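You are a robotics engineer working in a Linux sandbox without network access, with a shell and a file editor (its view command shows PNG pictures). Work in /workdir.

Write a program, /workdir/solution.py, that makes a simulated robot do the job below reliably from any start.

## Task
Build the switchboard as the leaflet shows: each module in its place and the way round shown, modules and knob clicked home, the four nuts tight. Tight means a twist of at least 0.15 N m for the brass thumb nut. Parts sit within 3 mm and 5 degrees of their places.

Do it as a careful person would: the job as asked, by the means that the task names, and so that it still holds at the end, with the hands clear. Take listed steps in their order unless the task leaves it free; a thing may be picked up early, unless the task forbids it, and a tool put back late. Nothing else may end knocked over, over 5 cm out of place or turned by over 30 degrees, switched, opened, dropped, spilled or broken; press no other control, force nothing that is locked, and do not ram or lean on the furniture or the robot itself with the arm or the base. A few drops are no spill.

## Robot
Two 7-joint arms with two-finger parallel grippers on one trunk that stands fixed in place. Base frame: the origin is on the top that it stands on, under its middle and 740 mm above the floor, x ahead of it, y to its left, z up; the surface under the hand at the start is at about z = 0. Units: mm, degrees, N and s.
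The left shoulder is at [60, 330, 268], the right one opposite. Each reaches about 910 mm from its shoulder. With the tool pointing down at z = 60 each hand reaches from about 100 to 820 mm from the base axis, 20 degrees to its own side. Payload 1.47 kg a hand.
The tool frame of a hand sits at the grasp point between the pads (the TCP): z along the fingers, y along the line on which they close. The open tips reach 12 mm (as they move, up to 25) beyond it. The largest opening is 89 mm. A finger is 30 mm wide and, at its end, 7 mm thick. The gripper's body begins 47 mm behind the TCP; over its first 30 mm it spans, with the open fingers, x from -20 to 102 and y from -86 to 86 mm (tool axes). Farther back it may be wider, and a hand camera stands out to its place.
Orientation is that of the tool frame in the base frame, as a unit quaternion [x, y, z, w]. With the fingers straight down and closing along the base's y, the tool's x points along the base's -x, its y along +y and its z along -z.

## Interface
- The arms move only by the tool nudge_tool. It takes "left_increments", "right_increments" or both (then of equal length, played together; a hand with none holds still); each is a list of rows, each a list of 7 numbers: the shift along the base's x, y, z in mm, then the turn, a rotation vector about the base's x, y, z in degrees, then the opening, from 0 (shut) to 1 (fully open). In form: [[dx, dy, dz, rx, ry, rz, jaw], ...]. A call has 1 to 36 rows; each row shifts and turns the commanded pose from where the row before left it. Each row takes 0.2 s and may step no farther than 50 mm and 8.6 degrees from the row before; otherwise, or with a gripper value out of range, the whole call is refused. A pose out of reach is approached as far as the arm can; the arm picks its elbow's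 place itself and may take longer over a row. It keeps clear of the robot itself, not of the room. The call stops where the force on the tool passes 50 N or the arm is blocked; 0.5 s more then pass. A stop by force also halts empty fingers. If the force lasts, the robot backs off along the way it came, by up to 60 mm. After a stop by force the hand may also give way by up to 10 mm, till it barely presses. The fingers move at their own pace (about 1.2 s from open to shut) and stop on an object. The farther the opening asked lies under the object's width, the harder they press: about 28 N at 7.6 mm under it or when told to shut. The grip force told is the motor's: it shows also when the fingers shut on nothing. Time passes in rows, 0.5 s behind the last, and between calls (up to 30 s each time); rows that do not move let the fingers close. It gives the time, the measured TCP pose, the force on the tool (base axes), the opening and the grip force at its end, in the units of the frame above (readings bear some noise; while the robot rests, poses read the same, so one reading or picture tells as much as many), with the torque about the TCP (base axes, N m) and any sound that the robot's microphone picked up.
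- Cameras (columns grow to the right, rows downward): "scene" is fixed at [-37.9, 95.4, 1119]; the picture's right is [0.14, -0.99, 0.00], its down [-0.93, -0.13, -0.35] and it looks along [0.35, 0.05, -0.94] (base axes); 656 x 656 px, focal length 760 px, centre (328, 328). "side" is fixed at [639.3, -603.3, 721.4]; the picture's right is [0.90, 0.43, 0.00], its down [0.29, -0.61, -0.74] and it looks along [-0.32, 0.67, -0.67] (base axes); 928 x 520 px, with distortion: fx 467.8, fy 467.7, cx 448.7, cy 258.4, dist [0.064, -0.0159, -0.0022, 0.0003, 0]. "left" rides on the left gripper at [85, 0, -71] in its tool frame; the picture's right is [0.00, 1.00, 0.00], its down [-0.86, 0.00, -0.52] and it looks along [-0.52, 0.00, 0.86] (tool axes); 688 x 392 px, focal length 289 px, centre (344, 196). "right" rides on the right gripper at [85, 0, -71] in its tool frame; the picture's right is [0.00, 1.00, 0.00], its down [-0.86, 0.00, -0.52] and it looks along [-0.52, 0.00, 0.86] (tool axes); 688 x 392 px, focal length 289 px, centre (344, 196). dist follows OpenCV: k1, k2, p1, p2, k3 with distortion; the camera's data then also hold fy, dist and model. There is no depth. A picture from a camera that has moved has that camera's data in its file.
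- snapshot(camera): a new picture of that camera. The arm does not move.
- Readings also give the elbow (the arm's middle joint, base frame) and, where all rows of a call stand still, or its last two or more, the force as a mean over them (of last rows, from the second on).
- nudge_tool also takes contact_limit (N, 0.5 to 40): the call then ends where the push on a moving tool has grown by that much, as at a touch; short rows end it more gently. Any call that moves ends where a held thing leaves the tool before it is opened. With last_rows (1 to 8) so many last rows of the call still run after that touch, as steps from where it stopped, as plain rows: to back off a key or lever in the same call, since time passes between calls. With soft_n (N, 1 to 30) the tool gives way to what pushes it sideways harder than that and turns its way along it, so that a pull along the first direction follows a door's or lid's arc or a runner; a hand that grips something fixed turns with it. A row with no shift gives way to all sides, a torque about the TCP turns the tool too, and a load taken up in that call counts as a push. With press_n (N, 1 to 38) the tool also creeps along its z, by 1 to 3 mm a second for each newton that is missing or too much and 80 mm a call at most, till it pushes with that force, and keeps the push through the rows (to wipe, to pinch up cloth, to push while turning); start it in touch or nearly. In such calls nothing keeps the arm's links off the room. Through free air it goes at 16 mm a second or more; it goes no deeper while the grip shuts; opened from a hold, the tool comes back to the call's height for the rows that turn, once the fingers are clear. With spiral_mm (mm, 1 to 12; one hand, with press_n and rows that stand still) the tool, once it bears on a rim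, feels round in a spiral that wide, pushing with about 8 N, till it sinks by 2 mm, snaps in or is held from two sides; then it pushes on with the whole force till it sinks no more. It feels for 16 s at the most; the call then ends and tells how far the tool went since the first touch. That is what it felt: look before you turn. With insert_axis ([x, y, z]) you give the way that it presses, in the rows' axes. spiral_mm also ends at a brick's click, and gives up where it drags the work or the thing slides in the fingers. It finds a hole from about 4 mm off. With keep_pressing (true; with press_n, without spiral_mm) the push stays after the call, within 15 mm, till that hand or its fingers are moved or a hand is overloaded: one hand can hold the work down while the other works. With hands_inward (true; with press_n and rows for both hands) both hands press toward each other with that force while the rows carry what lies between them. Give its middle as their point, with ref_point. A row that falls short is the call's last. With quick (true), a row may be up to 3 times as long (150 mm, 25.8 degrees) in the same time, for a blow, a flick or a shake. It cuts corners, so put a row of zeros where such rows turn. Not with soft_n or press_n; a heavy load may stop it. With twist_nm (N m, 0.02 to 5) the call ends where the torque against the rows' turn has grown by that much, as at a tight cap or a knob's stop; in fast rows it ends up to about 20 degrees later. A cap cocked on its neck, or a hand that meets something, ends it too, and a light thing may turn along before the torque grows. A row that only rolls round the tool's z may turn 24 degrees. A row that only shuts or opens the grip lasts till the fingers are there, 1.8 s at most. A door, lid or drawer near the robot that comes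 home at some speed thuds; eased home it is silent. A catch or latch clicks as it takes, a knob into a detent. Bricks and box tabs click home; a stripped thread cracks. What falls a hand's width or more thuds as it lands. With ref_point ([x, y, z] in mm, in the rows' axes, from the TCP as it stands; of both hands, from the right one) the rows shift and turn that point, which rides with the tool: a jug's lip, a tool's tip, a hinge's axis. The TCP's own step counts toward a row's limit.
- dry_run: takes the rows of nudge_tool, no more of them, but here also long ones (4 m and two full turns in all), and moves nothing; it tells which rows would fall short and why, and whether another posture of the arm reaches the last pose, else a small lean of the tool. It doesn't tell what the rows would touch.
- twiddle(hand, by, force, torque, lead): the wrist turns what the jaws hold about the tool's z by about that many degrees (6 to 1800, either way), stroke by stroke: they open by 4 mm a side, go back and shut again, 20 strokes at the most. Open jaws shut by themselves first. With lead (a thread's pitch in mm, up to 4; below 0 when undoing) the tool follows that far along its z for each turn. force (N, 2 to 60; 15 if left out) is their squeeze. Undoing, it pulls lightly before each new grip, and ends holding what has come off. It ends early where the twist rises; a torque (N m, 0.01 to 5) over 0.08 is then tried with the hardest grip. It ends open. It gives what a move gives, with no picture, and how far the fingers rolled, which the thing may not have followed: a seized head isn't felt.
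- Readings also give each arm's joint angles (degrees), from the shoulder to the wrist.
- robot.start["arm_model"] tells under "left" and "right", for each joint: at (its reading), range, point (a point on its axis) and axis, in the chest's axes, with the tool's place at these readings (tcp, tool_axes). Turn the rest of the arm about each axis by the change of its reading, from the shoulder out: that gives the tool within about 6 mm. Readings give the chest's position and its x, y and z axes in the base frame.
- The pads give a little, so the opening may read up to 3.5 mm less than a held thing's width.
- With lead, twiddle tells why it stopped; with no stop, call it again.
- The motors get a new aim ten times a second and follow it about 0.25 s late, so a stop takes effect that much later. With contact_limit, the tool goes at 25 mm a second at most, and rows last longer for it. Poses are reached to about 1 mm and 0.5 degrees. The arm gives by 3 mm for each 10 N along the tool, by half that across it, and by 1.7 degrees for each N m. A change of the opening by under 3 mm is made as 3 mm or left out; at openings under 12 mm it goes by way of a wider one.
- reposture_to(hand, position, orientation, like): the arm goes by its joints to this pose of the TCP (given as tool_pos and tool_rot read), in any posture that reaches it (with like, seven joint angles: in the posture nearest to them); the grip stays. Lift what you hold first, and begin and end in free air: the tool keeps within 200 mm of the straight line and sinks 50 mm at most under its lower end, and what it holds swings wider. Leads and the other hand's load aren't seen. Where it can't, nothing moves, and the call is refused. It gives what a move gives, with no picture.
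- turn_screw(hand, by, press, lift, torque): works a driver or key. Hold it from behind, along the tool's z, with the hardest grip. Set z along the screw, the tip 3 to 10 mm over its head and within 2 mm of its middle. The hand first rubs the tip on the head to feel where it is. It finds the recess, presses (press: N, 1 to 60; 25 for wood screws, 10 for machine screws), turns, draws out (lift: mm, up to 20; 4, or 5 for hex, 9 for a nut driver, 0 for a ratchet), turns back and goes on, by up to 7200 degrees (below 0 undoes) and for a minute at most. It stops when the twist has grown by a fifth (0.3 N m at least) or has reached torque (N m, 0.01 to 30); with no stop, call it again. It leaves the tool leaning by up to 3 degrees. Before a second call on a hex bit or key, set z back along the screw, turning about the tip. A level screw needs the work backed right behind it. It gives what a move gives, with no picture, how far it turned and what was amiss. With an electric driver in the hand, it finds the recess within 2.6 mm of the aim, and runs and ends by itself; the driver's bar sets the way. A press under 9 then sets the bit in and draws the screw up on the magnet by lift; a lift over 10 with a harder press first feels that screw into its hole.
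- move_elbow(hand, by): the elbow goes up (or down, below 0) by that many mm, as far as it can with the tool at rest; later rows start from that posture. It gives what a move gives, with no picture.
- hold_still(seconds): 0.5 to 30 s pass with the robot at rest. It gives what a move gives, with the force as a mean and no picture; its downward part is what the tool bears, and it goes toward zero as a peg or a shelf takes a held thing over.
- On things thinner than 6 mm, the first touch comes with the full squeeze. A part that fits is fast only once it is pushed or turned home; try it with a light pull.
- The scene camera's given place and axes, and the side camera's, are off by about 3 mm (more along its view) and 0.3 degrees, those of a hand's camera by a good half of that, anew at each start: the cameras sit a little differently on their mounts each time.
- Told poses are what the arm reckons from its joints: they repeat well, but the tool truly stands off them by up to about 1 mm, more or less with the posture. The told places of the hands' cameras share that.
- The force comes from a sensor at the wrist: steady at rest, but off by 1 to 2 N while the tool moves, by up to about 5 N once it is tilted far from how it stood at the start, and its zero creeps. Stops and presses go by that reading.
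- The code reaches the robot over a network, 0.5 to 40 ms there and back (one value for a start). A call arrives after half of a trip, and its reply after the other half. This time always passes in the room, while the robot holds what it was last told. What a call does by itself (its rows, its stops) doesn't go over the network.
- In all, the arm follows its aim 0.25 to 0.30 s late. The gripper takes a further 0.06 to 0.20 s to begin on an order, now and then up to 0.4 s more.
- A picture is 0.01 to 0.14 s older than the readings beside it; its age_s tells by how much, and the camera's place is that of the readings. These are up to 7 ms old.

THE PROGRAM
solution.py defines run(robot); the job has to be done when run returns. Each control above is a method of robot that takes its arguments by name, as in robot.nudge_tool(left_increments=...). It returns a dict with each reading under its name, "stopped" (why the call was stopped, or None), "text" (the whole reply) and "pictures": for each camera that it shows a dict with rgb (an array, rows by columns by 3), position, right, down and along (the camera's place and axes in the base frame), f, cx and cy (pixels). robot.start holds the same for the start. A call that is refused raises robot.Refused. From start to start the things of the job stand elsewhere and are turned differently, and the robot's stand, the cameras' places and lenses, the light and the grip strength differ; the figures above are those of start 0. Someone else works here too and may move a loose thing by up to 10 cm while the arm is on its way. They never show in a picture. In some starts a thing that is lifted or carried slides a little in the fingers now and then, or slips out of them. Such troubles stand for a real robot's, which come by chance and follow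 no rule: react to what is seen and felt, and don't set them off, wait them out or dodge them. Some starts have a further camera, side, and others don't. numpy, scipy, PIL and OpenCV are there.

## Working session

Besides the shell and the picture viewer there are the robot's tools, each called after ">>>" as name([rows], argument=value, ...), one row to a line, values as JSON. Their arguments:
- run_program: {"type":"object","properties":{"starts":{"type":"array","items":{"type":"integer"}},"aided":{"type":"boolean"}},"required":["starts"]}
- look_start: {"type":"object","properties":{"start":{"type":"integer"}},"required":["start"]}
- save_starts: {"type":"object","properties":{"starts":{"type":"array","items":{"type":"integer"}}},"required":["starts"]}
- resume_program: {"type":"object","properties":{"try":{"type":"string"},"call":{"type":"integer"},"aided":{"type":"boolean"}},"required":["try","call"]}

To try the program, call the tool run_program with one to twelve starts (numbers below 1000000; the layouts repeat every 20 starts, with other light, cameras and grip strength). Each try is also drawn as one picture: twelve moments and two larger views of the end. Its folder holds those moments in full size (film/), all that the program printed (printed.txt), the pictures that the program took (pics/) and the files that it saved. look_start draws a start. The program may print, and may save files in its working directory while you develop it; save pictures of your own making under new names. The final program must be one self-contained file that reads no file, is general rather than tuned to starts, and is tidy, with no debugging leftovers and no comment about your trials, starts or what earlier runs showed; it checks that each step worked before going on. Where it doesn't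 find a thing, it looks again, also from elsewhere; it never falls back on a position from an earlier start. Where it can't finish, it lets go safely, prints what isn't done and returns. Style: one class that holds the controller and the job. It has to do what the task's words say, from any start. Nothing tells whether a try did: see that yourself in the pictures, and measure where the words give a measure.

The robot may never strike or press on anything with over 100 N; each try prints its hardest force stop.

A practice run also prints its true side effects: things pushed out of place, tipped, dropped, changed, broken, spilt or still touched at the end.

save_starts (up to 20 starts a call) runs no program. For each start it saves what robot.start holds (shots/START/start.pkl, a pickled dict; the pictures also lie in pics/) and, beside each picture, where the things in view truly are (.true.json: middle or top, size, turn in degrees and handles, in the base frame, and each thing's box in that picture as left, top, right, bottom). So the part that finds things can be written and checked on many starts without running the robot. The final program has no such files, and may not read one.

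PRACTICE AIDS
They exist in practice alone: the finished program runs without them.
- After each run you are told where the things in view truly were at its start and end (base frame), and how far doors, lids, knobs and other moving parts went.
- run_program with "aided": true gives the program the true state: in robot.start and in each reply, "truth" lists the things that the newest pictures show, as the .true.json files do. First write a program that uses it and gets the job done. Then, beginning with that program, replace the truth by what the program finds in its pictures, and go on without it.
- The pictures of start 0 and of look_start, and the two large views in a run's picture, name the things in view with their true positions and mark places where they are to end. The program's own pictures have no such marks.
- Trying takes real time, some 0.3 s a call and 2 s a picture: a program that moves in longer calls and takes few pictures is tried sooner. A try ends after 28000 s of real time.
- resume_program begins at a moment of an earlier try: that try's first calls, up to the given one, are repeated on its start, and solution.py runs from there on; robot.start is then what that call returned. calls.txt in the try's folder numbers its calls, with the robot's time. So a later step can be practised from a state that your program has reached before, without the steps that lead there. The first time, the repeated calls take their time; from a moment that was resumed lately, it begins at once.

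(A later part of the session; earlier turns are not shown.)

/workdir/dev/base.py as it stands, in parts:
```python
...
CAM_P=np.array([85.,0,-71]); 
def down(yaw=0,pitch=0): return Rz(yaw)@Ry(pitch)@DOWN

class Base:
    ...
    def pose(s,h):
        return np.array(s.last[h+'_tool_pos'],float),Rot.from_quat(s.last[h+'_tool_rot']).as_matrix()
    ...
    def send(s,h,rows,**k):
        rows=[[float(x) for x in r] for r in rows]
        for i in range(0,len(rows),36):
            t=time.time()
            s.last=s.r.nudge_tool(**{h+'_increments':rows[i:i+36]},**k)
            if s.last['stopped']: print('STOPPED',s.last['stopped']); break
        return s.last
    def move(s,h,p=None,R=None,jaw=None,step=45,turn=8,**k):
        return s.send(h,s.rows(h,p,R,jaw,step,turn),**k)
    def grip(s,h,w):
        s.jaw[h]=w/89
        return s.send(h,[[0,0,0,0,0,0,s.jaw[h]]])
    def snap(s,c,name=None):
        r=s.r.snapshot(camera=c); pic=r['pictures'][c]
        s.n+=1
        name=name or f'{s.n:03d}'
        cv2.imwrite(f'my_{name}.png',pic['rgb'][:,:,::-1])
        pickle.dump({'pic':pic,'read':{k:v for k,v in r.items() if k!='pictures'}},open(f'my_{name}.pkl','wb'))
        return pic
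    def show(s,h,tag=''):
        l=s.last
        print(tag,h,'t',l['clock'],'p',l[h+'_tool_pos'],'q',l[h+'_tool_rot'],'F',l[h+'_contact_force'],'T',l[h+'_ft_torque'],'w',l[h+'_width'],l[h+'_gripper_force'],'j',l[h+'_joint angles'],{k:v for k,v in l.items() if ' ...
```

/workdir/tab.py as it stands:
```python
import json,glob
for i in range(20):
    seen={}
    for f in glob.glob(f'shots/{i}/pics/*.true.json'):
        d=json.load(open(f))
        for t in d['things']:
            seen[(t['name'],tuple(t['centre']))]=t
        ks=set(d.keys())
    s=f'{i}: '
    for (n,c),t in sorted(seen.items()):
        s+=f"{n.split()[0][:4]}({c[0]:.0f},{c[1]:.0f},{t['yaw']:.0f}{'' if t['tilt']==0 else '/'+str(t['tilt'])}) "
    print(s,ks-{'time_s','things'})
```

```bash
cd /workdir; cat > dev/mont.py <<'E'
import sys,cv2,numpy as np
# mont.py out cols scale files...
out,cols,sc=sys.argv[1],int(sys.argv[2]),float(sys.argv[3])
ims=[]
for f in sys.argv[4:]:
    crop=None
    if ':' in f: f,c=f.split(':'); crop=[int(x) for x in c.split(',')]
    im=cv2.imread(f)
    if crop: im=im[crop[1]:crop[3],crop[0]:crop[2]]
    im=cv2.resize(im,None,fx=sc,fy=sc,interpolation=cv2.INTER_CUBIC if sc>=1 else cv2.INTER_AREA)
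    cv2.putText(im,f.split('/')[-1][:-4],(3,12),0,0.45,(0,255,255),1)
    ims.append(im)
H=max(i.shape[0] for i in ims);W=max(i.shape[1] for i in ims)
ims=[cv2.copyMakeBorder(i,0,H-i.shape[0],0,W-i.shape[1],0) for i in ims]
while len(ims)%cols: ims.append(ims[0]*0)
cv2.imwrite(out,np.vstack([np.hstack(ims[i:i+cols]) for i in range(0,len(ims),cols)]))
E
R=runs/003_start0; python3 dev/mont.py pics/a.png 2 1.1 $R/my_box.png $R/my_grid.png $R/my_cover.png $R/my_mods.png $R/my_mods2.png $R/my_mods3.png
```

```text
(no output)
```

View /workdir/pics/a.png

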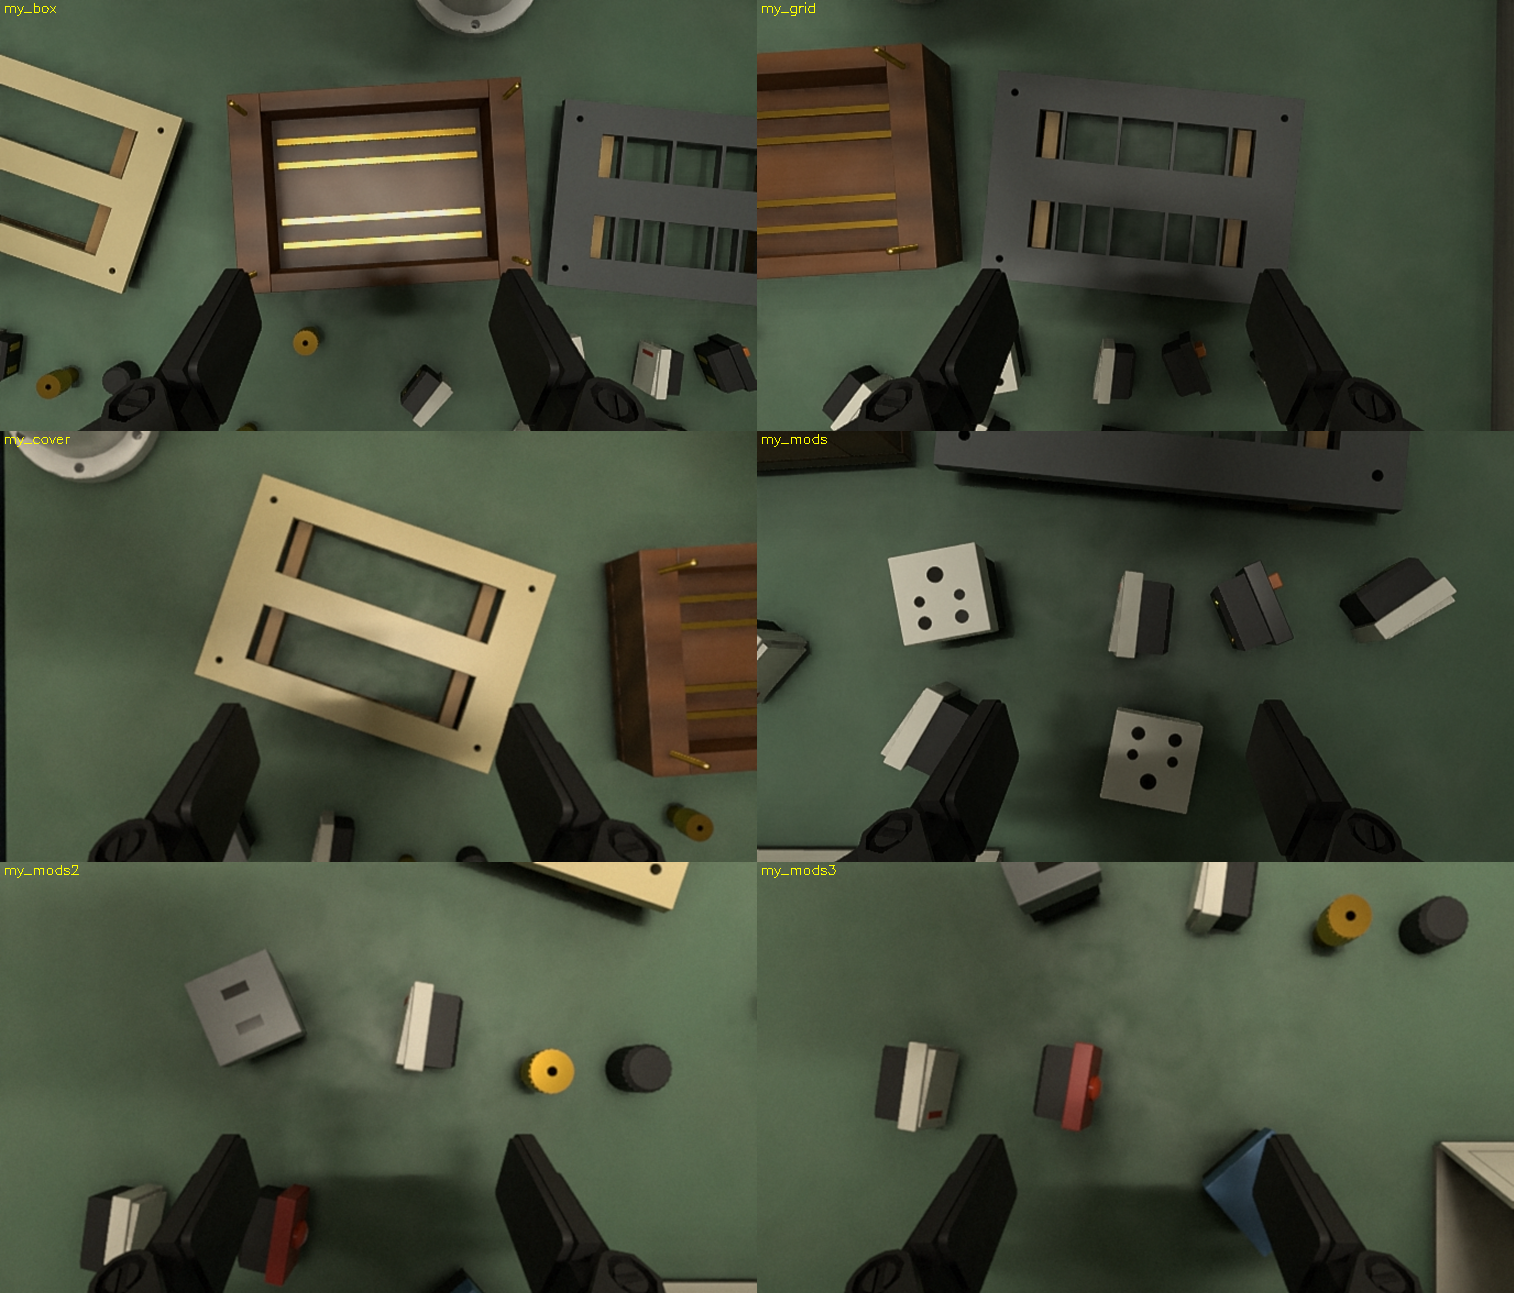

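```bash
cd /workdir; cat > dev/geo.py <<'E'
import numpy as np,cv2,pickle
def ray(p,uv):
    uv=np.array(uv,float).reshape(-1,2)
    if 'dist' in p:
        K=np.array([[p['f'],0,p['cx']],[0,p.get('fy',p['f']),p['cy']],[0,0,1]])
        n=cv2.undistortPoints(uv.reshape(-1,1,2),K,np.array(p['dist'])).reshape(-1,2)
    else: n=(uv-[p['cx'],p['cy']])/p['f']
    return n[:,:1]*p['right']+n[:,1:]*p['down']+p['along']
def onz(p,uv,z=0):
    d=ray(p,uv); return p['position']+d*((z-p['position'][2])/d[:,2:])
def tri(obs):
    A=np.zeros((3,3));b=np.zeros(3)
    for p,uv in obs:
        d=ray(p,uv)[0];d/=np.linalg.norm(d);M=np.eye(3)-np.outer(d,d);A+=M;b+=M@p['position']
    return np.linalg.solve(A,b)
def proj(p,X):
    X=np.array(X,float).reshape(-1,3)-p['position']
    z=X@p['along']
    return np.c_[X@p['right']/z*p['f']+p['cx'],X@p['down']/z*p['f']+p['cy']]
def load(f): return pickle.load(open(f,'rb'))['pic']
E
cd dev; python3 -c "
from geo import *
s=pickle.load(open('../shots/0/start.pkl','rb'))['pictures']
print(onz(s['scene'],[(189,204),(441,236)]))
print(tri([(s['scene'],(179,17)),(s['side'],(701,129))]))
print(tri([(s['scene'],(441,236)),(s['side'],(550,331))]))
print(onz(s['side'],[(550,331),(657,367),(133,383)]))
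print(onz(s['right'],[(74,297),(300,297),(0,160)]))
print(onz(s['left'],[(300,312),(500,312),(620,10)]))
"
```

```text
[[566.17433658 416.26338341   0.        ]
 [565.58748783  -6.96891162   0.        ]]
[716.15282082 415.45307801 267.16461583]
[564.5963475   -3.68051189  10.40000749]
[[ 567.05197905    9.13344638    0.        ]
 [ 763.13328635   12.22881946    0.        ]
 [ -58.68843774 -412.85334325    0.        ]]
[[ 782.77646561 -405.07838273    0.        ]
 [ 782.54851033  -13.40986264    0.        ]
 [ 524.91712934 -375.1089314     0.        ]]
[[777.48517129 438.82066659   0.        ]
 [779.41359675 837.96626716   0.        ]
 [271.78995979 828.49131004   0.        ]]
```

```bash
cd /workdir; cat > dev/e2.py <<'E'
def campose(target,dist,yaw,camtilt):
    R=down(yaw,31.07-camtilt)
    al=R@np.array([-0.516,0,0.8565])
    return np.array(target)-dist*al-R@CAM_P,R
def run(robot):
    b=Base(robot)
    b.move('left',[400,520,330],down(0))
    for h,y in(('right',100),('left',310)):
        for i,v in enumerate((90,175,258)):
            P=np.array([716,y,267])+v*np.array([-0.5,0,-0.866])
            p,R=campose(P,138,0,60)
            if i==0: b.move(h,p+[-60,0,30],R)
            b.move(h,p,R); b.show(h); b.snap(h,f'leaf_{h}{i}')
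        b.move(h,p+[-60,0,150],R)
        b.move(h,[400,-200 if h=='right' else 500,300],down(0))
    for name,h,P in(('fan','right',(590,-103,20)),('pilot','right',(536,-204,11)),('rock','right',(428,-121,11)),('usb','right',(419,-215,20)),('nut','right',(449,-35,10)),('trip','left',(431,566,11)),('sock','left',(426,401,20))):
        for yaw,tilt in((0,20),(-50 if h=='right' else 50,55),(50 if h=='right' else -50,55)):
            p,R=campose(P,150,yaw,tilt)
            b.move(h,np.r_[b.pose(h)[0][:2],170]);b.move(h,np.r_[p[:2],170],R)
            b.move(h,p,R); b.show(h); b.snap(h,f'{name}_{yaw}')
E
cat dev/base.py dev/e2.py > solution.py
```

```text
(no output)
```

>>> run_program(starts=[0])

```text
start 0: the program ran to its end; ended at 139 s after 103 calls; force stops 0; side effects: none; picture: runs/004_start0/film.png
truly, at the start (base frame, mm): wooden back box middle [269.0, 241.0, 33.0], turned -86.0 degrees; module grid middle [284.0, 526.0, 17.0], turned -95.0 degrees; cover plate middle [245.0, -85.0, 17.0], turned -109.0 degrees; rocker switch module middle [437.0, 503.0, 11.0], turned 84.0 degrees; five-pin socket module middle [426.0, 401.0, 14.0], turned 101.0 degrees; trip breaker module middle [431.0, 566.0, 11.0], turned -67.0 degrees; rocker switch module middle [499.0, 390.0, 11.0], turned 60.0 degrees; five-pin socket module middle [511.0, 509.0, 14.0], turned -101.0 degrees; rocker switch module middle [428.0, 643.0, 11.0], turned -146.0 degrees; rocker switch module middle [461.0, 284.0, 11.0], turned -127.0 degrees; fan regulator module middle [590.0, -103.0, 19.0], turned -49.0 degrees; pilot lamp module middle [536.0, -204.0, 11.0], turned -99.0 degrees; rocker switch module middle [428.0, -121.0, 11.0], turned 82.0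 degrees; charging socket module middle [419.0, -215.0, 14.0], turned 113.0 degrees; rocker switch module middle [536.0, -289.0, 11.0], turned -98.0 degrees; regulator knob middle [449.0, -4.0, 8.0], turned -150.0 degrees
truly, at the end (base frame, mm): wooden back box middle [269.0, 241.0, 33.0], turned -86.0 degrees; module grid middle [284.0, 526.0, 17.0], turned -95.0 degrees; cover plate middle [245.0, -85.0, 17.0], turned -109.0 degrees; rocker switch module middle [437.0, 503.0, 11.0], turned 84.0 degrees; five-pin socket module middle [426.0, 401.0, 14.0], turned 101.0 degrees; trip breaker module middle [431.0, 566.0, 11.0], turned -67.0 degrees; rocker switch module middle [499.0, 390.0, 11.0], turned 60.0 degrees; five-pin socket module middle [511.0, 509.0, 14.0], turned -101.0 degrees; rocker switch module middle [428.0, 643.0, 11.0], turned -146.0 degrees; rocker switch module middle [461.0, 284.0, 11.0], turned -127.0 degrees; fan regulator module middle [590.0, -103.0, 19.0], turned -49.0 degrees; pilot lamp module middle [536.0, -204.0, 11.0], turned -99.0 degrees; rocker switch module middle [428.0, -121.0, 11.0], turned 82.0 degrees; charging socket module middle [419.0, -215.0, 14.0], turned 113.0 degrees; rocker switch module middle [536.0, -289.0, 11.0], turned -98.0 degrees; regulator knob middle [449.0, -4.0, 8.0], turned -150.0 degrees
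 [-42.9, 51.8, 77.6, 121.0, -48.9, 67.5, -118.1] {}
 right t 65.6 p [417.8, -107.7, 66.7] q [0.412, 0.887, -0.087, 0.188] F [-0.7, 0.5, -0.4] T [-0.08, -0.1, 0.02] w 88.8 0.0 j [-22.2, 20.8, 64.9, 135.1, -57.3, 53.6, -46.1] {}
 right t 72.0 p [417.6, -133.5, 67.6] q [-0.412, 0.887, 0.09, 0.188] F [-0.5, -0.2, -0.3] T [0.03, -0.08, -0.03] w 88.8 0.2 j [-72.9, 61.6, 86.0, 150.4, -92.2, 42.2, -147.5] {}
 right t 78.1 p [437.0, -215.2, 74.8] q [-0.002, 0.995, 0.0, -0.098] F [-0.2, -0.1, -0.3] T [0.02, -0.03, 0.0] w 88.8 0.0 j [-62.7, 48.1, 83.7, 130.2, -48.1, 67.0, -128.3] {}
 right t 82.9 p [408.3, -201.8, 75.4] q [0.415, 0.886, -0.091, 0.189] F [-0.5, 0.0, -0.2] T [-0.03, -0.08, 0.02] w 88.8 0.0 j [-83.8, 5.9, 112.8, 149.5, -49.9, 39.6, -59.7] {}
 right t 88.5 p [408.3, -227.8, 75.3] q [-0.414, 0.887, 0.086, 0.188] F [-0.2, -0.2, -0.5] T [0.04, -0.07, -0.02] w 88.8 0.0 j [-97.0, 70.5, 90.3, 157.6, -87.3, 48.7, -168.0] {}
 right t 94.7 p [467.7, -35.2, 64.1] q [0.001, 0.995, -0.001, -0.096] F [-0.6, 0.0, -0.2] T [0.0, -0.1, 0.0] w 88.8 0.1 j [-22.7, 51.3, 67.7, 107.7, -43.9, 66.4, -116.6] {}
 right t 100.2 p [437.9, -21.8, 65.5] q [0.411, 0.887, -0.09, 0.189] F [-1.1, 0.2, -0.1] T [-0.04, -0.15, 0.04] w 88.8 0.0 j [-1.7, 33.7, 55.5, 117.5, -59.1, 64.9, -42.5] {}
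 right t 106.5 p [439.2, -47.1, 66.0] q [-0.412, 0.887, 0.087, 0.189] F [-0.4, 0.0, -0.3] T [0.0, -0.08, -0.04] w 88.8 0.0 j [-45.4, 41.7, 73.4, 138.7, -83.6, 26.3, -137.4] {}
 left t 111.5 p [448.4, 567.0, 66.0] q [0.001, 0.995, 0.0, -0.097] F [-0.5, 0.1, 0.0] T [-0.02, -0.07, -0.01] w 88.8 0.1 j [-62.2, 21.5, 34.6, 120.9, -21.8, 53.3, 166.4] {}
 left t 116.8 p [421.3, 553.1, 66.6] q [-0.416, 0.886, 0.087, 0.188] F [-0.8, 0.0, -0.2] T [0.01, -0.12, -0.04] w 88.8 0.0 j [-128.8, -17.6, 111.5, 152.0, 53.9, 2.9, 163.3] {}
 left t 123.3 p [420.3, 578.0, 65.7] q [0.414, 0.886, -0.09, 0.188] F [-0.1, 0.9, 0.1] T [-0.11, -0.01, -0.03] w 88.8 0.0 j [-83.1, 15.3, 40.0, 134.0, 23.3, 38.4, 67.1] {}
 left t 128.8 p [443.9, 401.6, 74.3] q [0.0, 0.995, -0.002, -0.097] F [0.1, 0.0, 0.2] T [0.0, 0.02, 0.0] w 88.8 0.0 j [-119.2, -23.2, 108.3, 133.3, 25.1, 53.4, 150.9] {}
 left t 133.3 p [416.1, 389.9, 117.8] q [-0.412, 0.888, 0.086, 0.187] F [-0.2, 0.2, -0.1] T [-0.02, -0.04, -0.02] w 88.8 0.1 j [-82.1, -115.7, 77.6, 155.5, 92.3, 94.8, 175.7] {}
 left t 138.8 p [415.2, 413.3, 74.9] q [0.412, 0.887, -0.088, 0.187] F [-0.6, 0.7, 0.2] T [-0.08, -0.06, -0.01] w 88.8 0.0 j [-110.1, -60.2, 82.2, 149.4, 86.5, 83.8, 48.3] {}
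```

```bash
cd /workdir; R=runs/004_start0; python3 - <<'E'
import cv2,numpy as np
R='/workdir/runs/004_start0/'
rows=[np.hstack([cv2.imread(R+f'my_leaf_{h}{i}.png')[::-1,::-1] for h in('left','right')]) for i in range(3)]
cv2.imwrite('/workdir/pics/a.png',cv2.resize(np.vstack(rows),None,fx=1.35,fy=1.35,interpolation=cv2.INTER_CUBIC))
E
```

```text
(no output)
```

View /workdir/pics/a.png

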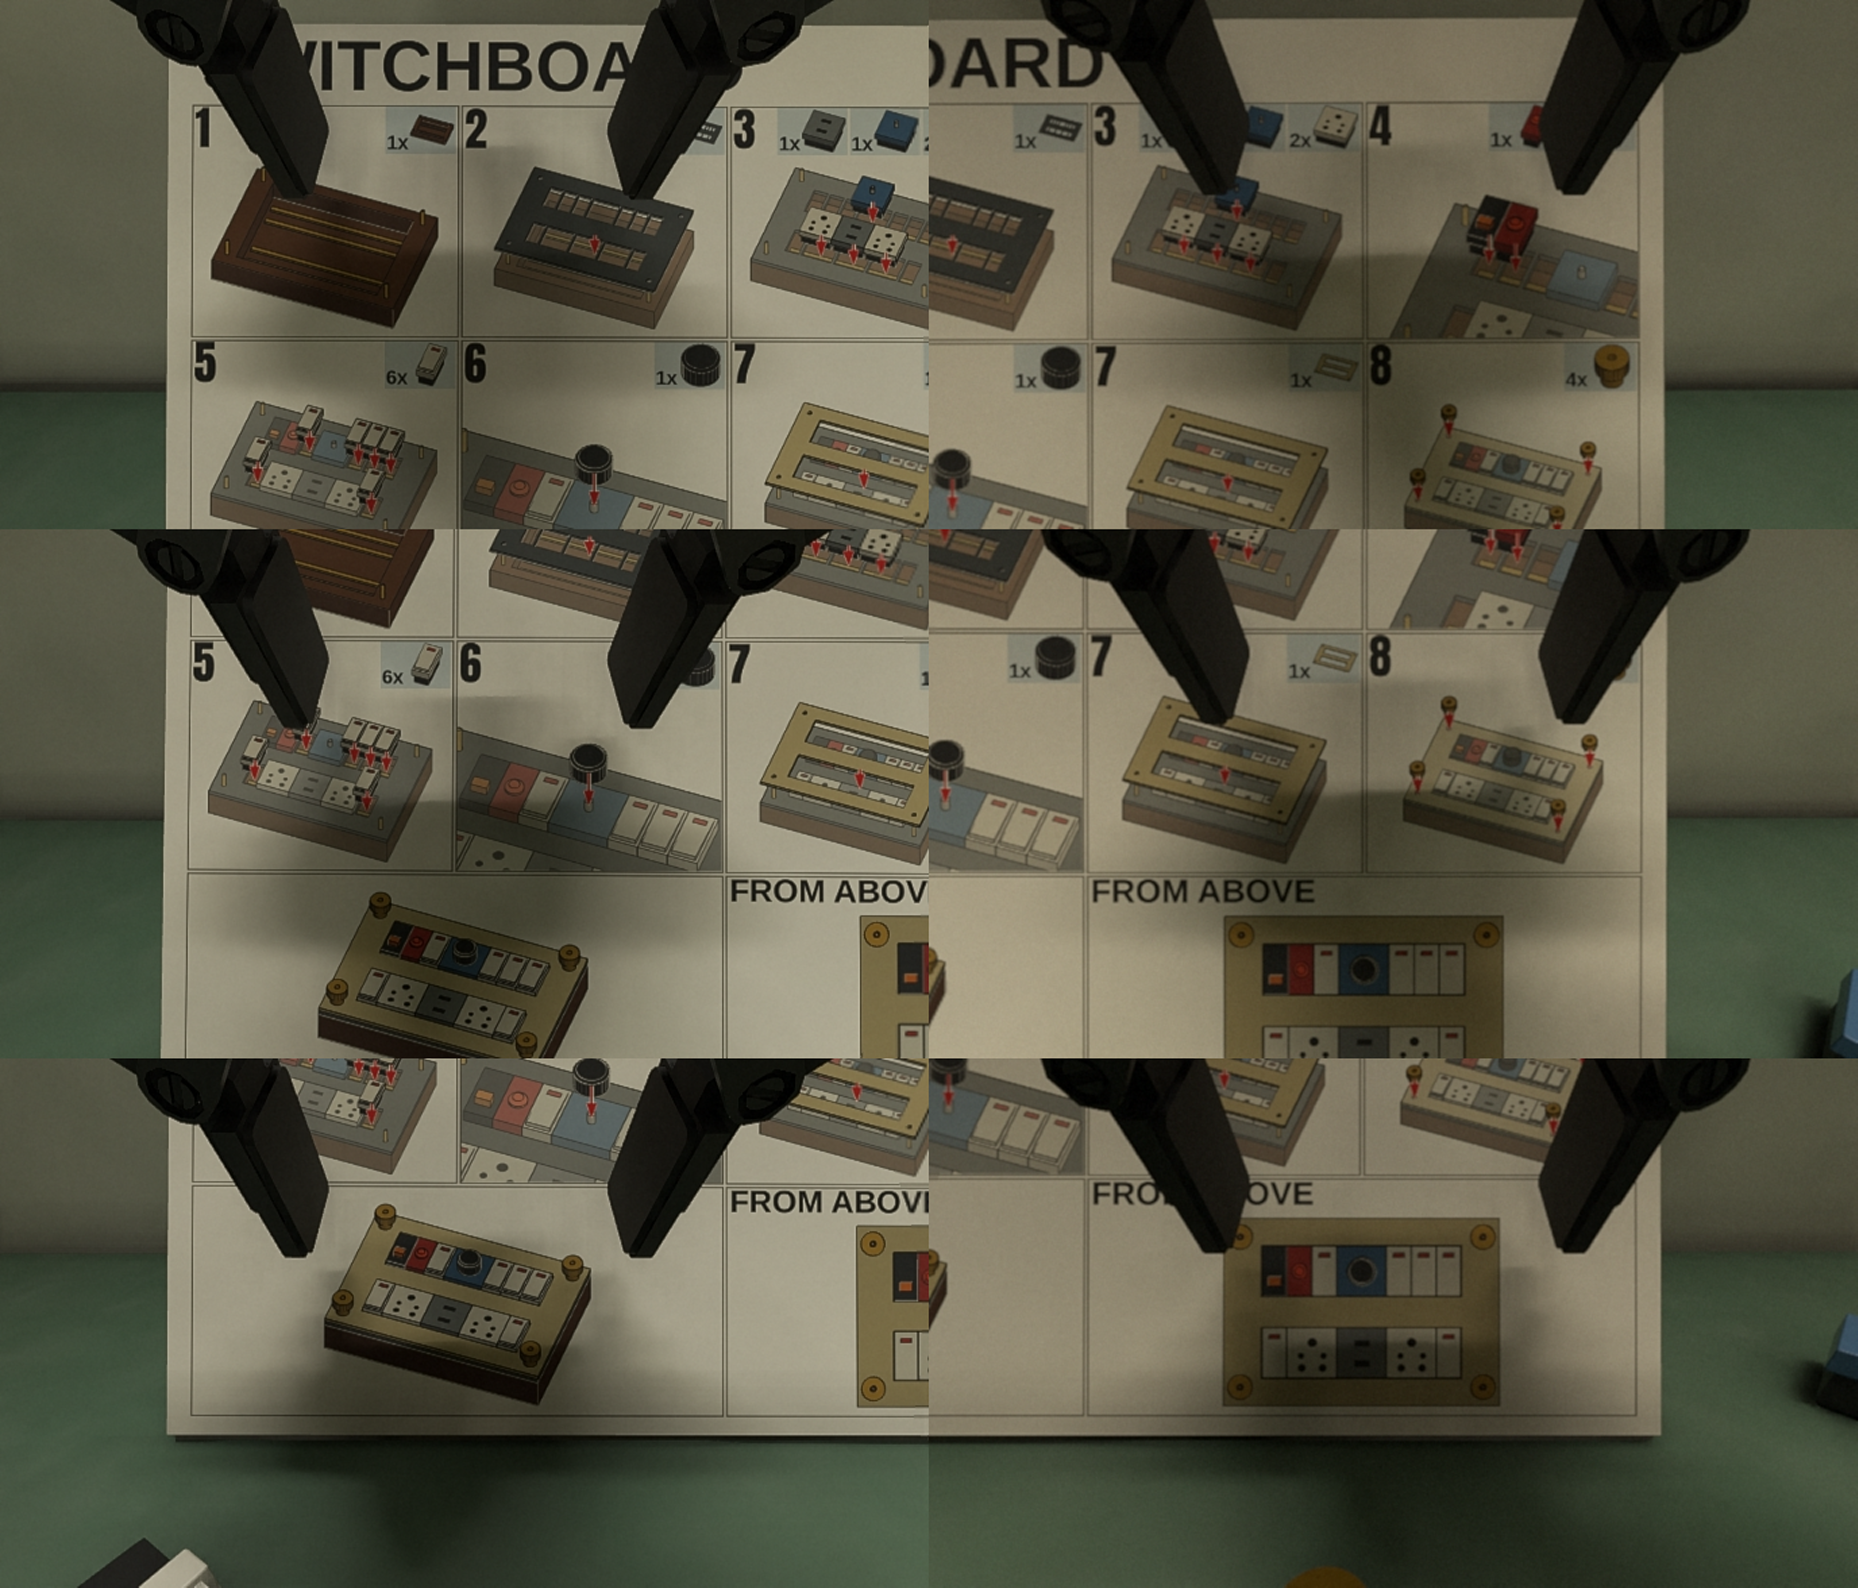

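```bash
cd /workdir; R=runs/004_start0; C=:254,116,434,276; python3 dev/mont.py pics/a.png 6 1.7 $(for n in fan pilot rock usb nut trip sock; do for y in 0 -50 50; do echo $R/my_${n}_$y.png$C; done; done)
```

```text
(no output)
```

View /workdir/pics/a.png

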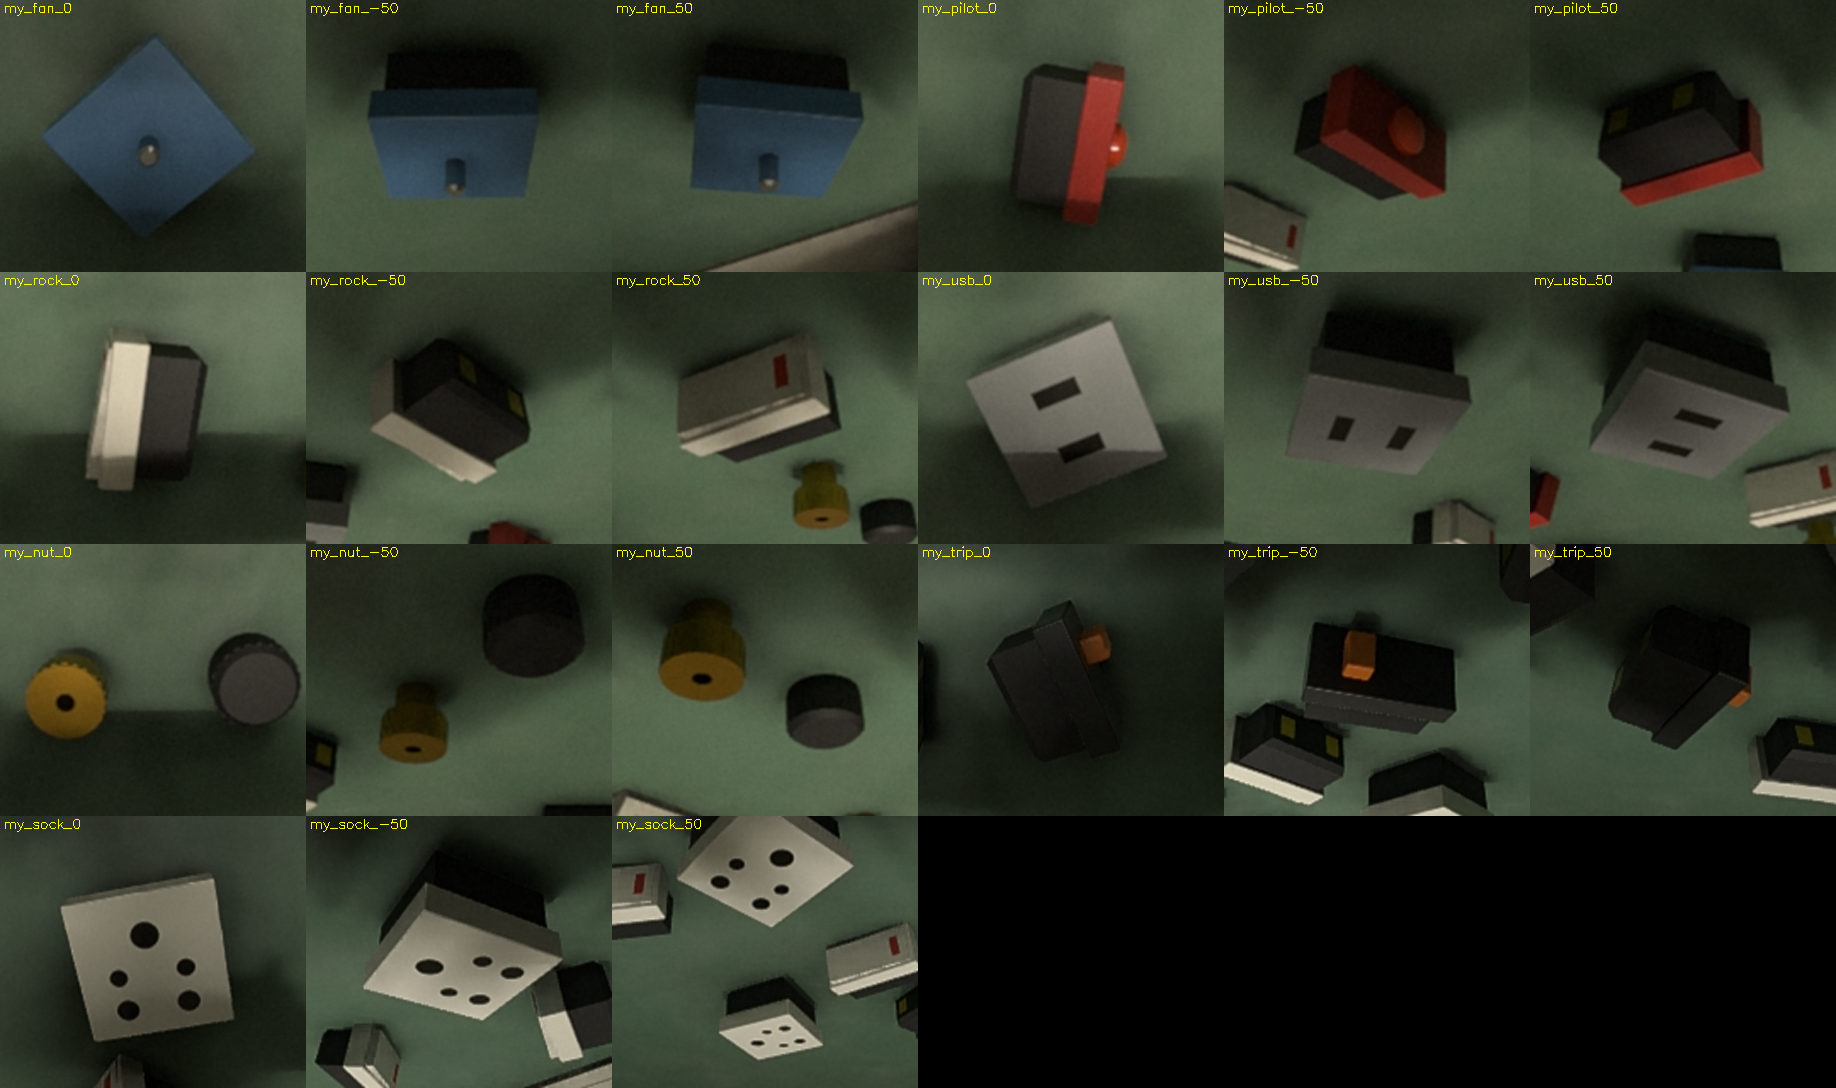

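```bash
cd /workdir
cd dev; cat > rect.py <<'E'
from geo import *
def rectify(p,c,yaw,z,w,h,s=5):
    a=np.radians(yaw); ex=np.array([np.cos(a),np.sin(a)]);ey=np.array([-np.sin(a),np.cos(a)])
    u,v=np.meshgrid((np.arange(int(w*s))+.5)/s-w/2,h/2-(np.arange(int(h*s))+.5)/s)
    XY=np.array(c)+u[...,None]*ex+v[...,None]*ey
    uv=proj(p,np.c_[XY.reshape(-1,2),np.full(u.size,z)]).reshape(*u.shape,2).astype(np.float32)-.5
    im=cv2.remap(p['rgb'][:,:,::-1].copy(),uv[...,0],uv[...,1],cv2.INTER_CUBIC)
    im=(255*(im/255.)**.7).astype(np.uint8)
    for x in range(-int(w/20)*10,int(w/2)+1,10):
        cv2.line(im,(int((x+w/2)*s),0),(int((x+w/2)*s),8),(0,255,255));cv2.putText(im,str(x),(int((x+w/2)*s)-10,20),0,.35,(0,255,255))
    for y in range(-int(h/20)*10,int(h/2)+1,10):
        cv2.line(im,(0,int((h/2-y)*s)),(8,int((h/2-y)*s)),(0,255,255));cv2.putText(im,str(y),(10,int((h/2-y)*s)+4),0,.35,(0,255,255))
    return im
if __name__=='__main__':
    R='../runs/003_start0/'
    a=rectify(load(R+'my_grid.pkl'),(284,526),-95,20,280,200,3)
    b=rectify(load(R+'my_cover.pkl'),(245,-85),-109,19,280,200,3)
    c=rectify(load(R+'my_box.pkl'),(269,241),-86,40,280,200,3)
    d=rectify(load(R+'my_grid.pkl'),(269,241),-86,40,280,200,3)
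    cv2.imwrite('../pics/a.png',np.vstack([np.hstack([a,b]),np.hstack([c,d])]))
E
python3 rect.py
```

```text
(no output)
```

View /workdir/pics/a.png

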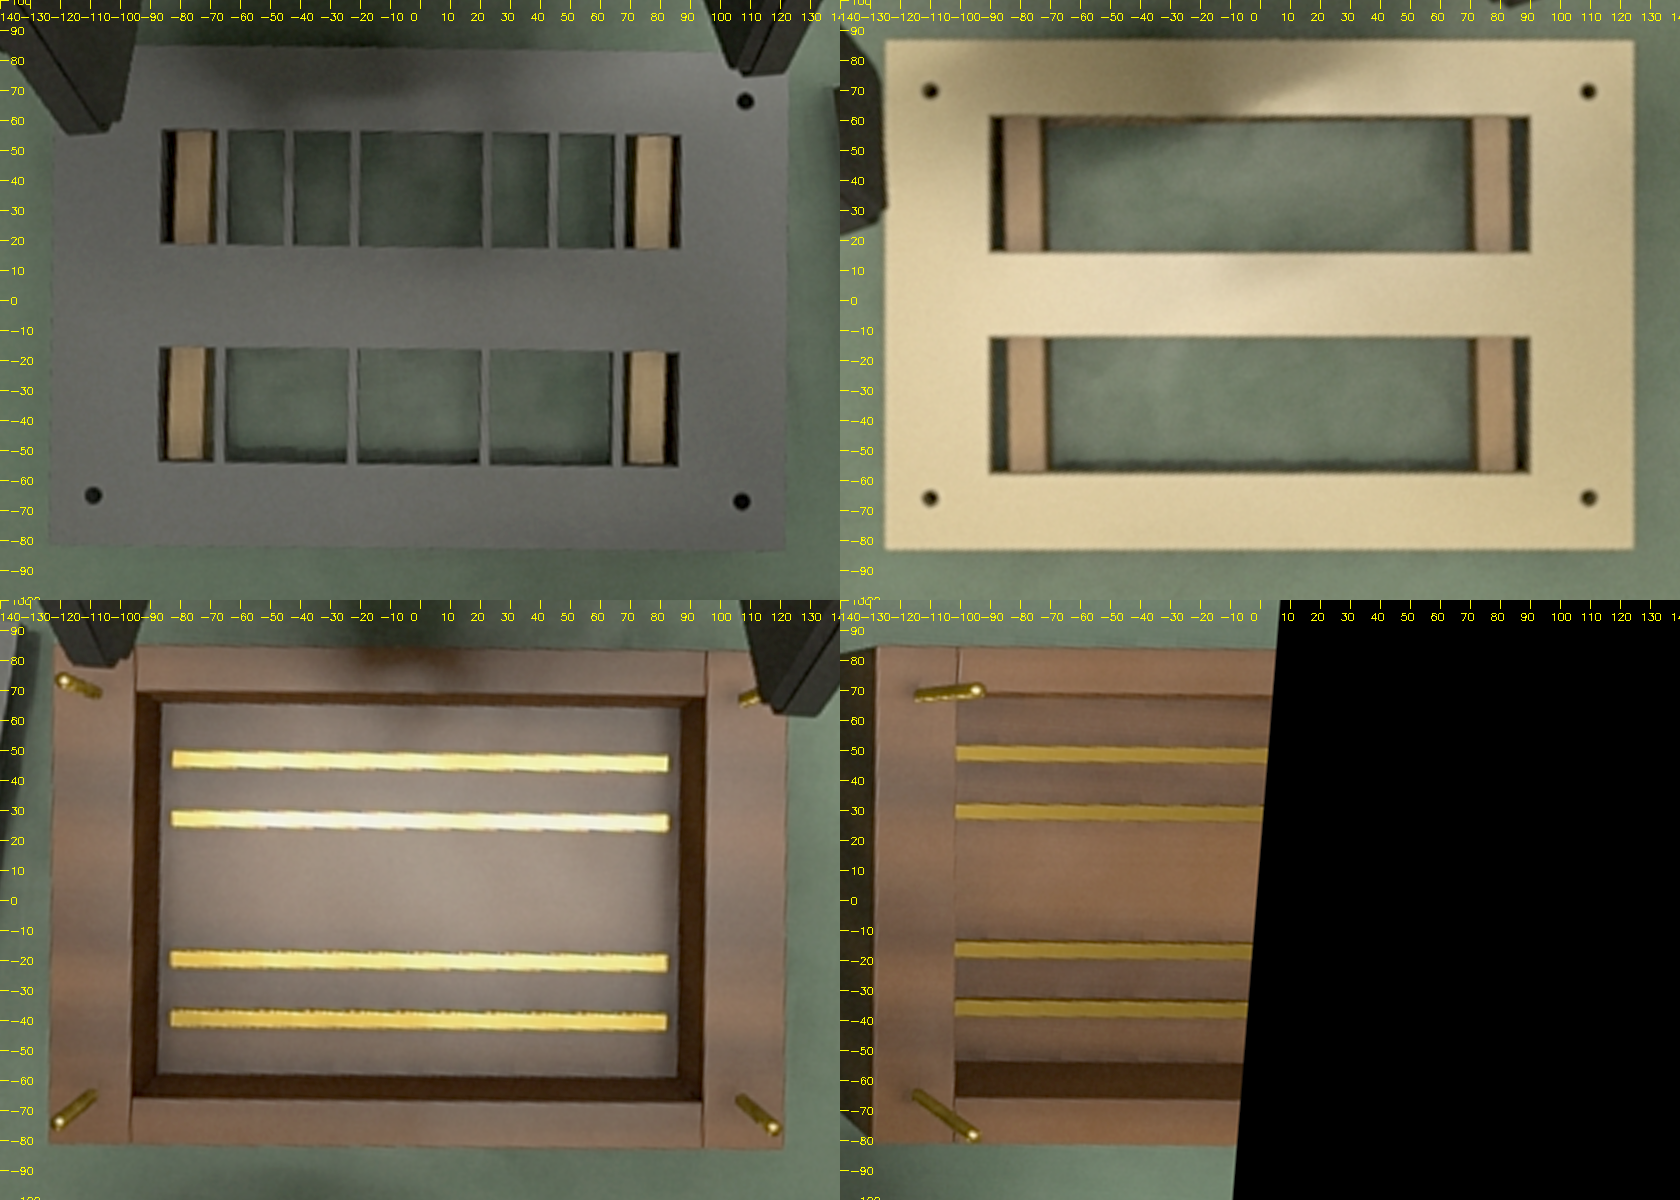

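```bash
cd /workdir; cat > dev/kin.py <<'E'
class Arm:
    def __init__(s,start,h):
        m=start['arm_model'][h]; c=np.array(start['chest position']); A=np.array(start['chest axes']).T
        s.at=np.array(m['at']); s.lim=np.array(m['range']); s.pt=np.array(m['point'])@A.T+c
        s.ax=np.array(m['axis'])@A.T; s.ax/=np.linalg.norm(s.ax,axis=1)[:,None]
        s.tcp=A@np.array(m['tcp'])+c; s.R=Rot.from_matrix(A@np.array(m['tool_axes']).T).as_matrix()
        s.h=h
    def fk(s,q):
        Rs=Rot.from_rotvec(s.ax*np.radians(q-s.at)[:,None]).as_matrix()
        R=np.eye(3);t=np.zeros(3);P=np.empty((7,3));Z=np.empty((7,3))
        for i in range(7):
            P[i]=R@s.pt[i]+t;Z[i]=R@s.ax[i]
            R=R@Rs[i];t=P[i]-R@s.pt[i]
        return R@s.tcp+t,R@s.R,P,Z
    def ik(s,p,R,q,j3=0):
        q=np.array(q,float)
        for it in range(40):
            p1,R1,P,Z=s.fk(q)
            e=np.r_[(p-p1)/300,Rot.from_matrix(R@R1.T).as_rotvec(),np.radians(j3-q[2])]
            if np.abs(e).max()<2e-4: return q
            J=np.vstack([np.cross(Z,p1-P).T/300,Z.T,np.eye(7)[2]])
            d=np.degrees(np.linalg.solve(J.T@J+1e-4*np.eye(7),J.T@e))
            q+=d*min(1,25/np.abs(d).max())
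        return None
    def solve(s,p,R):
        w=p-150*R[:,2]; d=w[:2]-s.pt[0,:2]; az=np.degrees(np.arctan2(d[1],d[0]))*s.ax[0,2]
        q=s.ik(np.array(p,float),R,[az,0,0,105,0,75,0])
        if q is None: return None
        q[6]=(q[6]+180)%360-180
        return q
E
cat > dev/e3.py <<'E'
def run(robot):
    b=Base(robot); A={h:Arm(robot.start,h) for h in('left','right')}
    def go(h,p,R):
        p=np.array(p,float); q=A[h].solve(p,R); t=time.time(); c=b.last['clock']
        try:
            b.last=robot.reposture_to(hand=h,position=p.tolist(),orientation=Rot.from_matrix(R).as_quat().tolist(),like=q.tolist())
        except robot.Refused as e:
            print('REF',h,p,q.round(),e); return
        print('go',h,p,q.round(),'real',round(time.time()-t,1),'sim',round(b.last['clock']-c,1),b.last['stopped']); b.show(h)
        print('   fk err',(A[h].fk(np.array(b.last[h+'_joint angles']))[0]-b.pose(h)[0]).round(1))
    go('right',[350,-300,250],down(0)); print(b.last['text'])
    go('right',[350,-300,250],down(180))
    go('right',[350,-300,250],down(-90))
    go('left',[400,400,250],down(90))
    for r in(220,190,160,130):
        for yaw in(180,90,0):
            go('left',[60+r,330,130],down(yaw))
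    go('left',[400,400,250],down(90))
    # small-move accuracy
    go('right',[330,-330,100],down(90))
    for i in range(3):
        b.move('right',[330,-330,80],down(90)); b.show('right','fix')
    for i in range(2):
        b.send('right',[[0,0,0,0,0,0,1]]); b.show('right','zero')
    for i in range(3):
        b.send('right',[[0.2,0,0,0,0,0.1,1]]); b.show('right','+0.2')
    for w in(89,70,55,45,34,26,12,0):
        b.move('right',[330,-330,32],down(90)); b.grip('right',w)
        b.send('right',[[0,0,-2,0,0,0,b.jaw['right']]]*14,contact_limit=3); b.show('right',f'touch {w}')
    print(b.last['text'])
    # gripper pictures
    b.move('right',[330,-330,150],down(90))
    go('right',[400,-50,150],down(0))
    for k,(yaw,w) in enumerate([(90,89),(90,55),(90,45),(90,0),(0,45)]):
        if k==0:
            go('left',[400,260,250],down(-90,-45))
        go('right',[400,-50,150],down(yaw)); b.grip('right',w); b.snap('left',f'g{k}'); b.snap('right',f'f{k}')
E
cat dev/base.py dev/kin.py dev/e3.py > solution.py
```

```text
(no output)
```

>>> run_program(starts=[0])

```text
start 0: the program ran to its end; ended at 117 s after 73 calls; force stops 0; side effects: none; picture: runs/005_start0/film.png
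truly, at the start (base frame, mm): wooden back box middle [269.0, 241.0, 33.0], turned -86.0 degrees; module grid middle [284.0, 526.0, 17.0], turned -95.0 degrees; cover plate middle [245.0, -85.0, 17.0], turned -109.0 degrees; rocker switch module middle [437.0, 503.0, 11.0], turned 84.0 degrees; five-pin socket module middle [426.0, 401.0, 14.0], turned 101.0 degrees; trip breaker module middle [431.0, 566.0, 11.0], turned -67.0 degrees; rocker switch module middle [499.0, 390.0, 11.0], turned 60.0 degrees; five-pin socket module middle [511.0, 509.0, 14.0], turned -101.0 degrees; rocker switch module middle [428.0, 643.0, 11.0], turned -146.0 degrees; rocker switch module middle [461.0, 284.0, 11.0], turned -127.0 degrees; fan regulator module middle [590.0, -103.0, 19.0], turned -49.0 degrees; pilot lamp module middle [536.0, -204.0, 11.0], turned -99.0 degrees; rocker switch module middle [428.0, -121.0, 11.0], turned 82.0 degrees; charging socket module middle [419.0, -215.0, 14.0], turned 113.0 degrees; rocker switch module middle [536.0, -289.0, 11.0], turned -98.0 degrees; regulator knob middle [449.0, -4.0, 8.0], turned -150.0 degrees
truly, at the end (base frame, mm): wooden back box middle [269.0, 241.0, 33.0], turned -86.0 degrees; module grid middle [284.0, 526.0, 17.0], turned -95.0 degrees; cover plate middle [245.0, -85.0, 17.0], turned -109.0 degrees; rocker switch module middle [437.0, 503.0, 11.0], turned 84.0 degrees; five-pin socket module middle [426.0, 401.0, 14.0], turned 101.0 degrees; trip breaker module middle [431.0, 566.0, 11.0], turned -67.0 degrees; rocker switch module middle [499.0, 390.0, 11.0], turned 60.0 degrees; five-pin socket module middle [511.0, 509.0, 14.0], turned -101.0 degrees; rocker switch module middle [428.0, 643.0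, 11.0], turned -146.0 degrees; rocker switch module middle [461.0, 284.0, 11.0], turned -127.0 degrees; fan regulator module middle [590.0, -103.0, 19.0], turned -49.0 degrees; pilot lamp module middle [536.0, -204.0, 11.0], turned -99.0 degrees; rocker switch module middle [428.0, -121.0, 11.0], turned 82.0 degrees; charging socket module middle [419.0, -215.0, 14.0], turned 113.0 degrees; rocker switch module middle [536.0, -289.0, 11.0], turned -98.0 degrees; regulator knob middle [449.0, -4.0, 8.0], turned -150.0 degrees
.1]
right_ft_torque: [-0.06, -0.07, 0.0]
right_width: 0.0
right_gripper_force: 22.9
right_joint angles: [-1.4, -9.5, 1.7, 169.1, 1.2, 20.8, 89.1]
right_elbow: [64.1, -328.9, 566.0]
right joints allow a turn about the tool's z of: [90.0, -310.0]
chest position: [0.0, 0.1, 268.0]
chest axes: [[1.0, 0.0, 0.0], [0.0, 1.0, 0.0], [0.0, 0.0, 1.0]]
stopped in row 6 (right hand): the force on the tool changed by as much as was asked; the commanded pose now lies on the row's line, as far along as the tool got
go right [400. -50. 150.] [  39.    0.   -0.  130.   -0.   49. -141.] real 3.3 sim 5.3 None
 right t 91.1 p [400.0, -49.5, 150.2] q [0.001, 1.0, 0.0, -0.002] F [-0.5, 0.0, -0.2] T [-0.01, -0.09, -0.01] w 0.0 22.1 j [36.8, 0.4, 2.7, 130.1, 0.1, 49.6, -140.5] {}
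   fk err [ 0.   0.2 -0. ]
go left [400. 260. 250.] [-15. -19.   0. 140.  44.  78.  58.] real 2.4 sim 3.8 None
 left t 94.9 p [399.8, 259.6, 250.0] q [0.653, 0.653, -0.271, 0.27] F [-0.1, 0.3, 0.4] T [0.02, 0.0, 0.01] w 88.8 0.0 j [-17.0, -19.4, 1.5, 140.1, 44.4, 78.8, 57.5] {}
   fk err [ 0.2  0.4 -0. ]
go right [400. -50. 150.] [ 39.   0.   0. 130.  -0.  49. 129.] real 3.4 sim 6.0 None
 right t 100.9 p [399.8, -49.7, 149.5] q [0.709, -0.705, 0.002, 0.001] F [-0.6, -0.1, -0.1] T [0.04, -0.08, 0.0] w 0.0 22.3 j [34.4, 0.4, 5.2, 130.3, -0.3, 49.4, 129.5] {}
   fk err [-0.1  0.  -0.4]
go right [400. -50. 150.] [ 39.   0.   0. 130.  -0.  49. 129.] real 0.4 sim 0.8 None
 right t 103.7 p [399.8, -49.6, 149.4] q [-0.706, 0.708, -0.002, -0.001] F [-0.6, 0.0, -0.2] T [0.01, -0.11, 0.0] w 88.8 0.2 j [34.4, 0.4, 5.2, 130.3, -0.3, 49.4, 130.0] {}
   fk err [-0.1 -0.1 -0.3]
go right [400. -50. 150.] [ 39.   0.   0. 130.  -0.  49. 129.] real 0.4 sim 0.9 None
 right t 106.0 p [399.8, -49.5, 150.5] q [-0.706, 0.708, -0.002, -0.001] F [-0.6, -0.2, -0.3] T [0.03, -0.1, 0.0] w 54.8 0.0 j [34.4, 0.3, 5.2, 130.2, -0.3, 49.6, 130.0] {}
   fk err [-0.  -0.2 -0.2]
go right [400. -50. 150.] [ 39.   0.   0. 130.  -0.  49. 129.] real 0.4 sim 0.9 None
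 right t 107.8 p [399.8, -49.5, 150.4] q [-0.706, 0.708, -0.002, -0.001] F [-0.6, 0.0, -0.4] T [0.02, -0.11, 0.0] w 44.9 0.0 j [34.4, 0.3, 5.2, 130.2, -0.3, 49.6, 130.0] {}
   fk err [-0.  -0.2 -0.1]
go right [400. -50. 150.] [  39.    0.   -0.  130.   -0.   49. -141.] real 3.9 sim 6.1 None
 right t 115.2 p [399.4, -49.5, 149.8] q [0.001, 1.0, 0.0, -0.001] F [-0.4, 0.1, -0.2] T [-0.02, -0.07, -0.01] w 0.0 22.5 j [30.7, 0.3, 8.8, 130.3, 0.0, 49.4, -140.4] {}
   fk err [ 0.5 -0.2  0.1]
```

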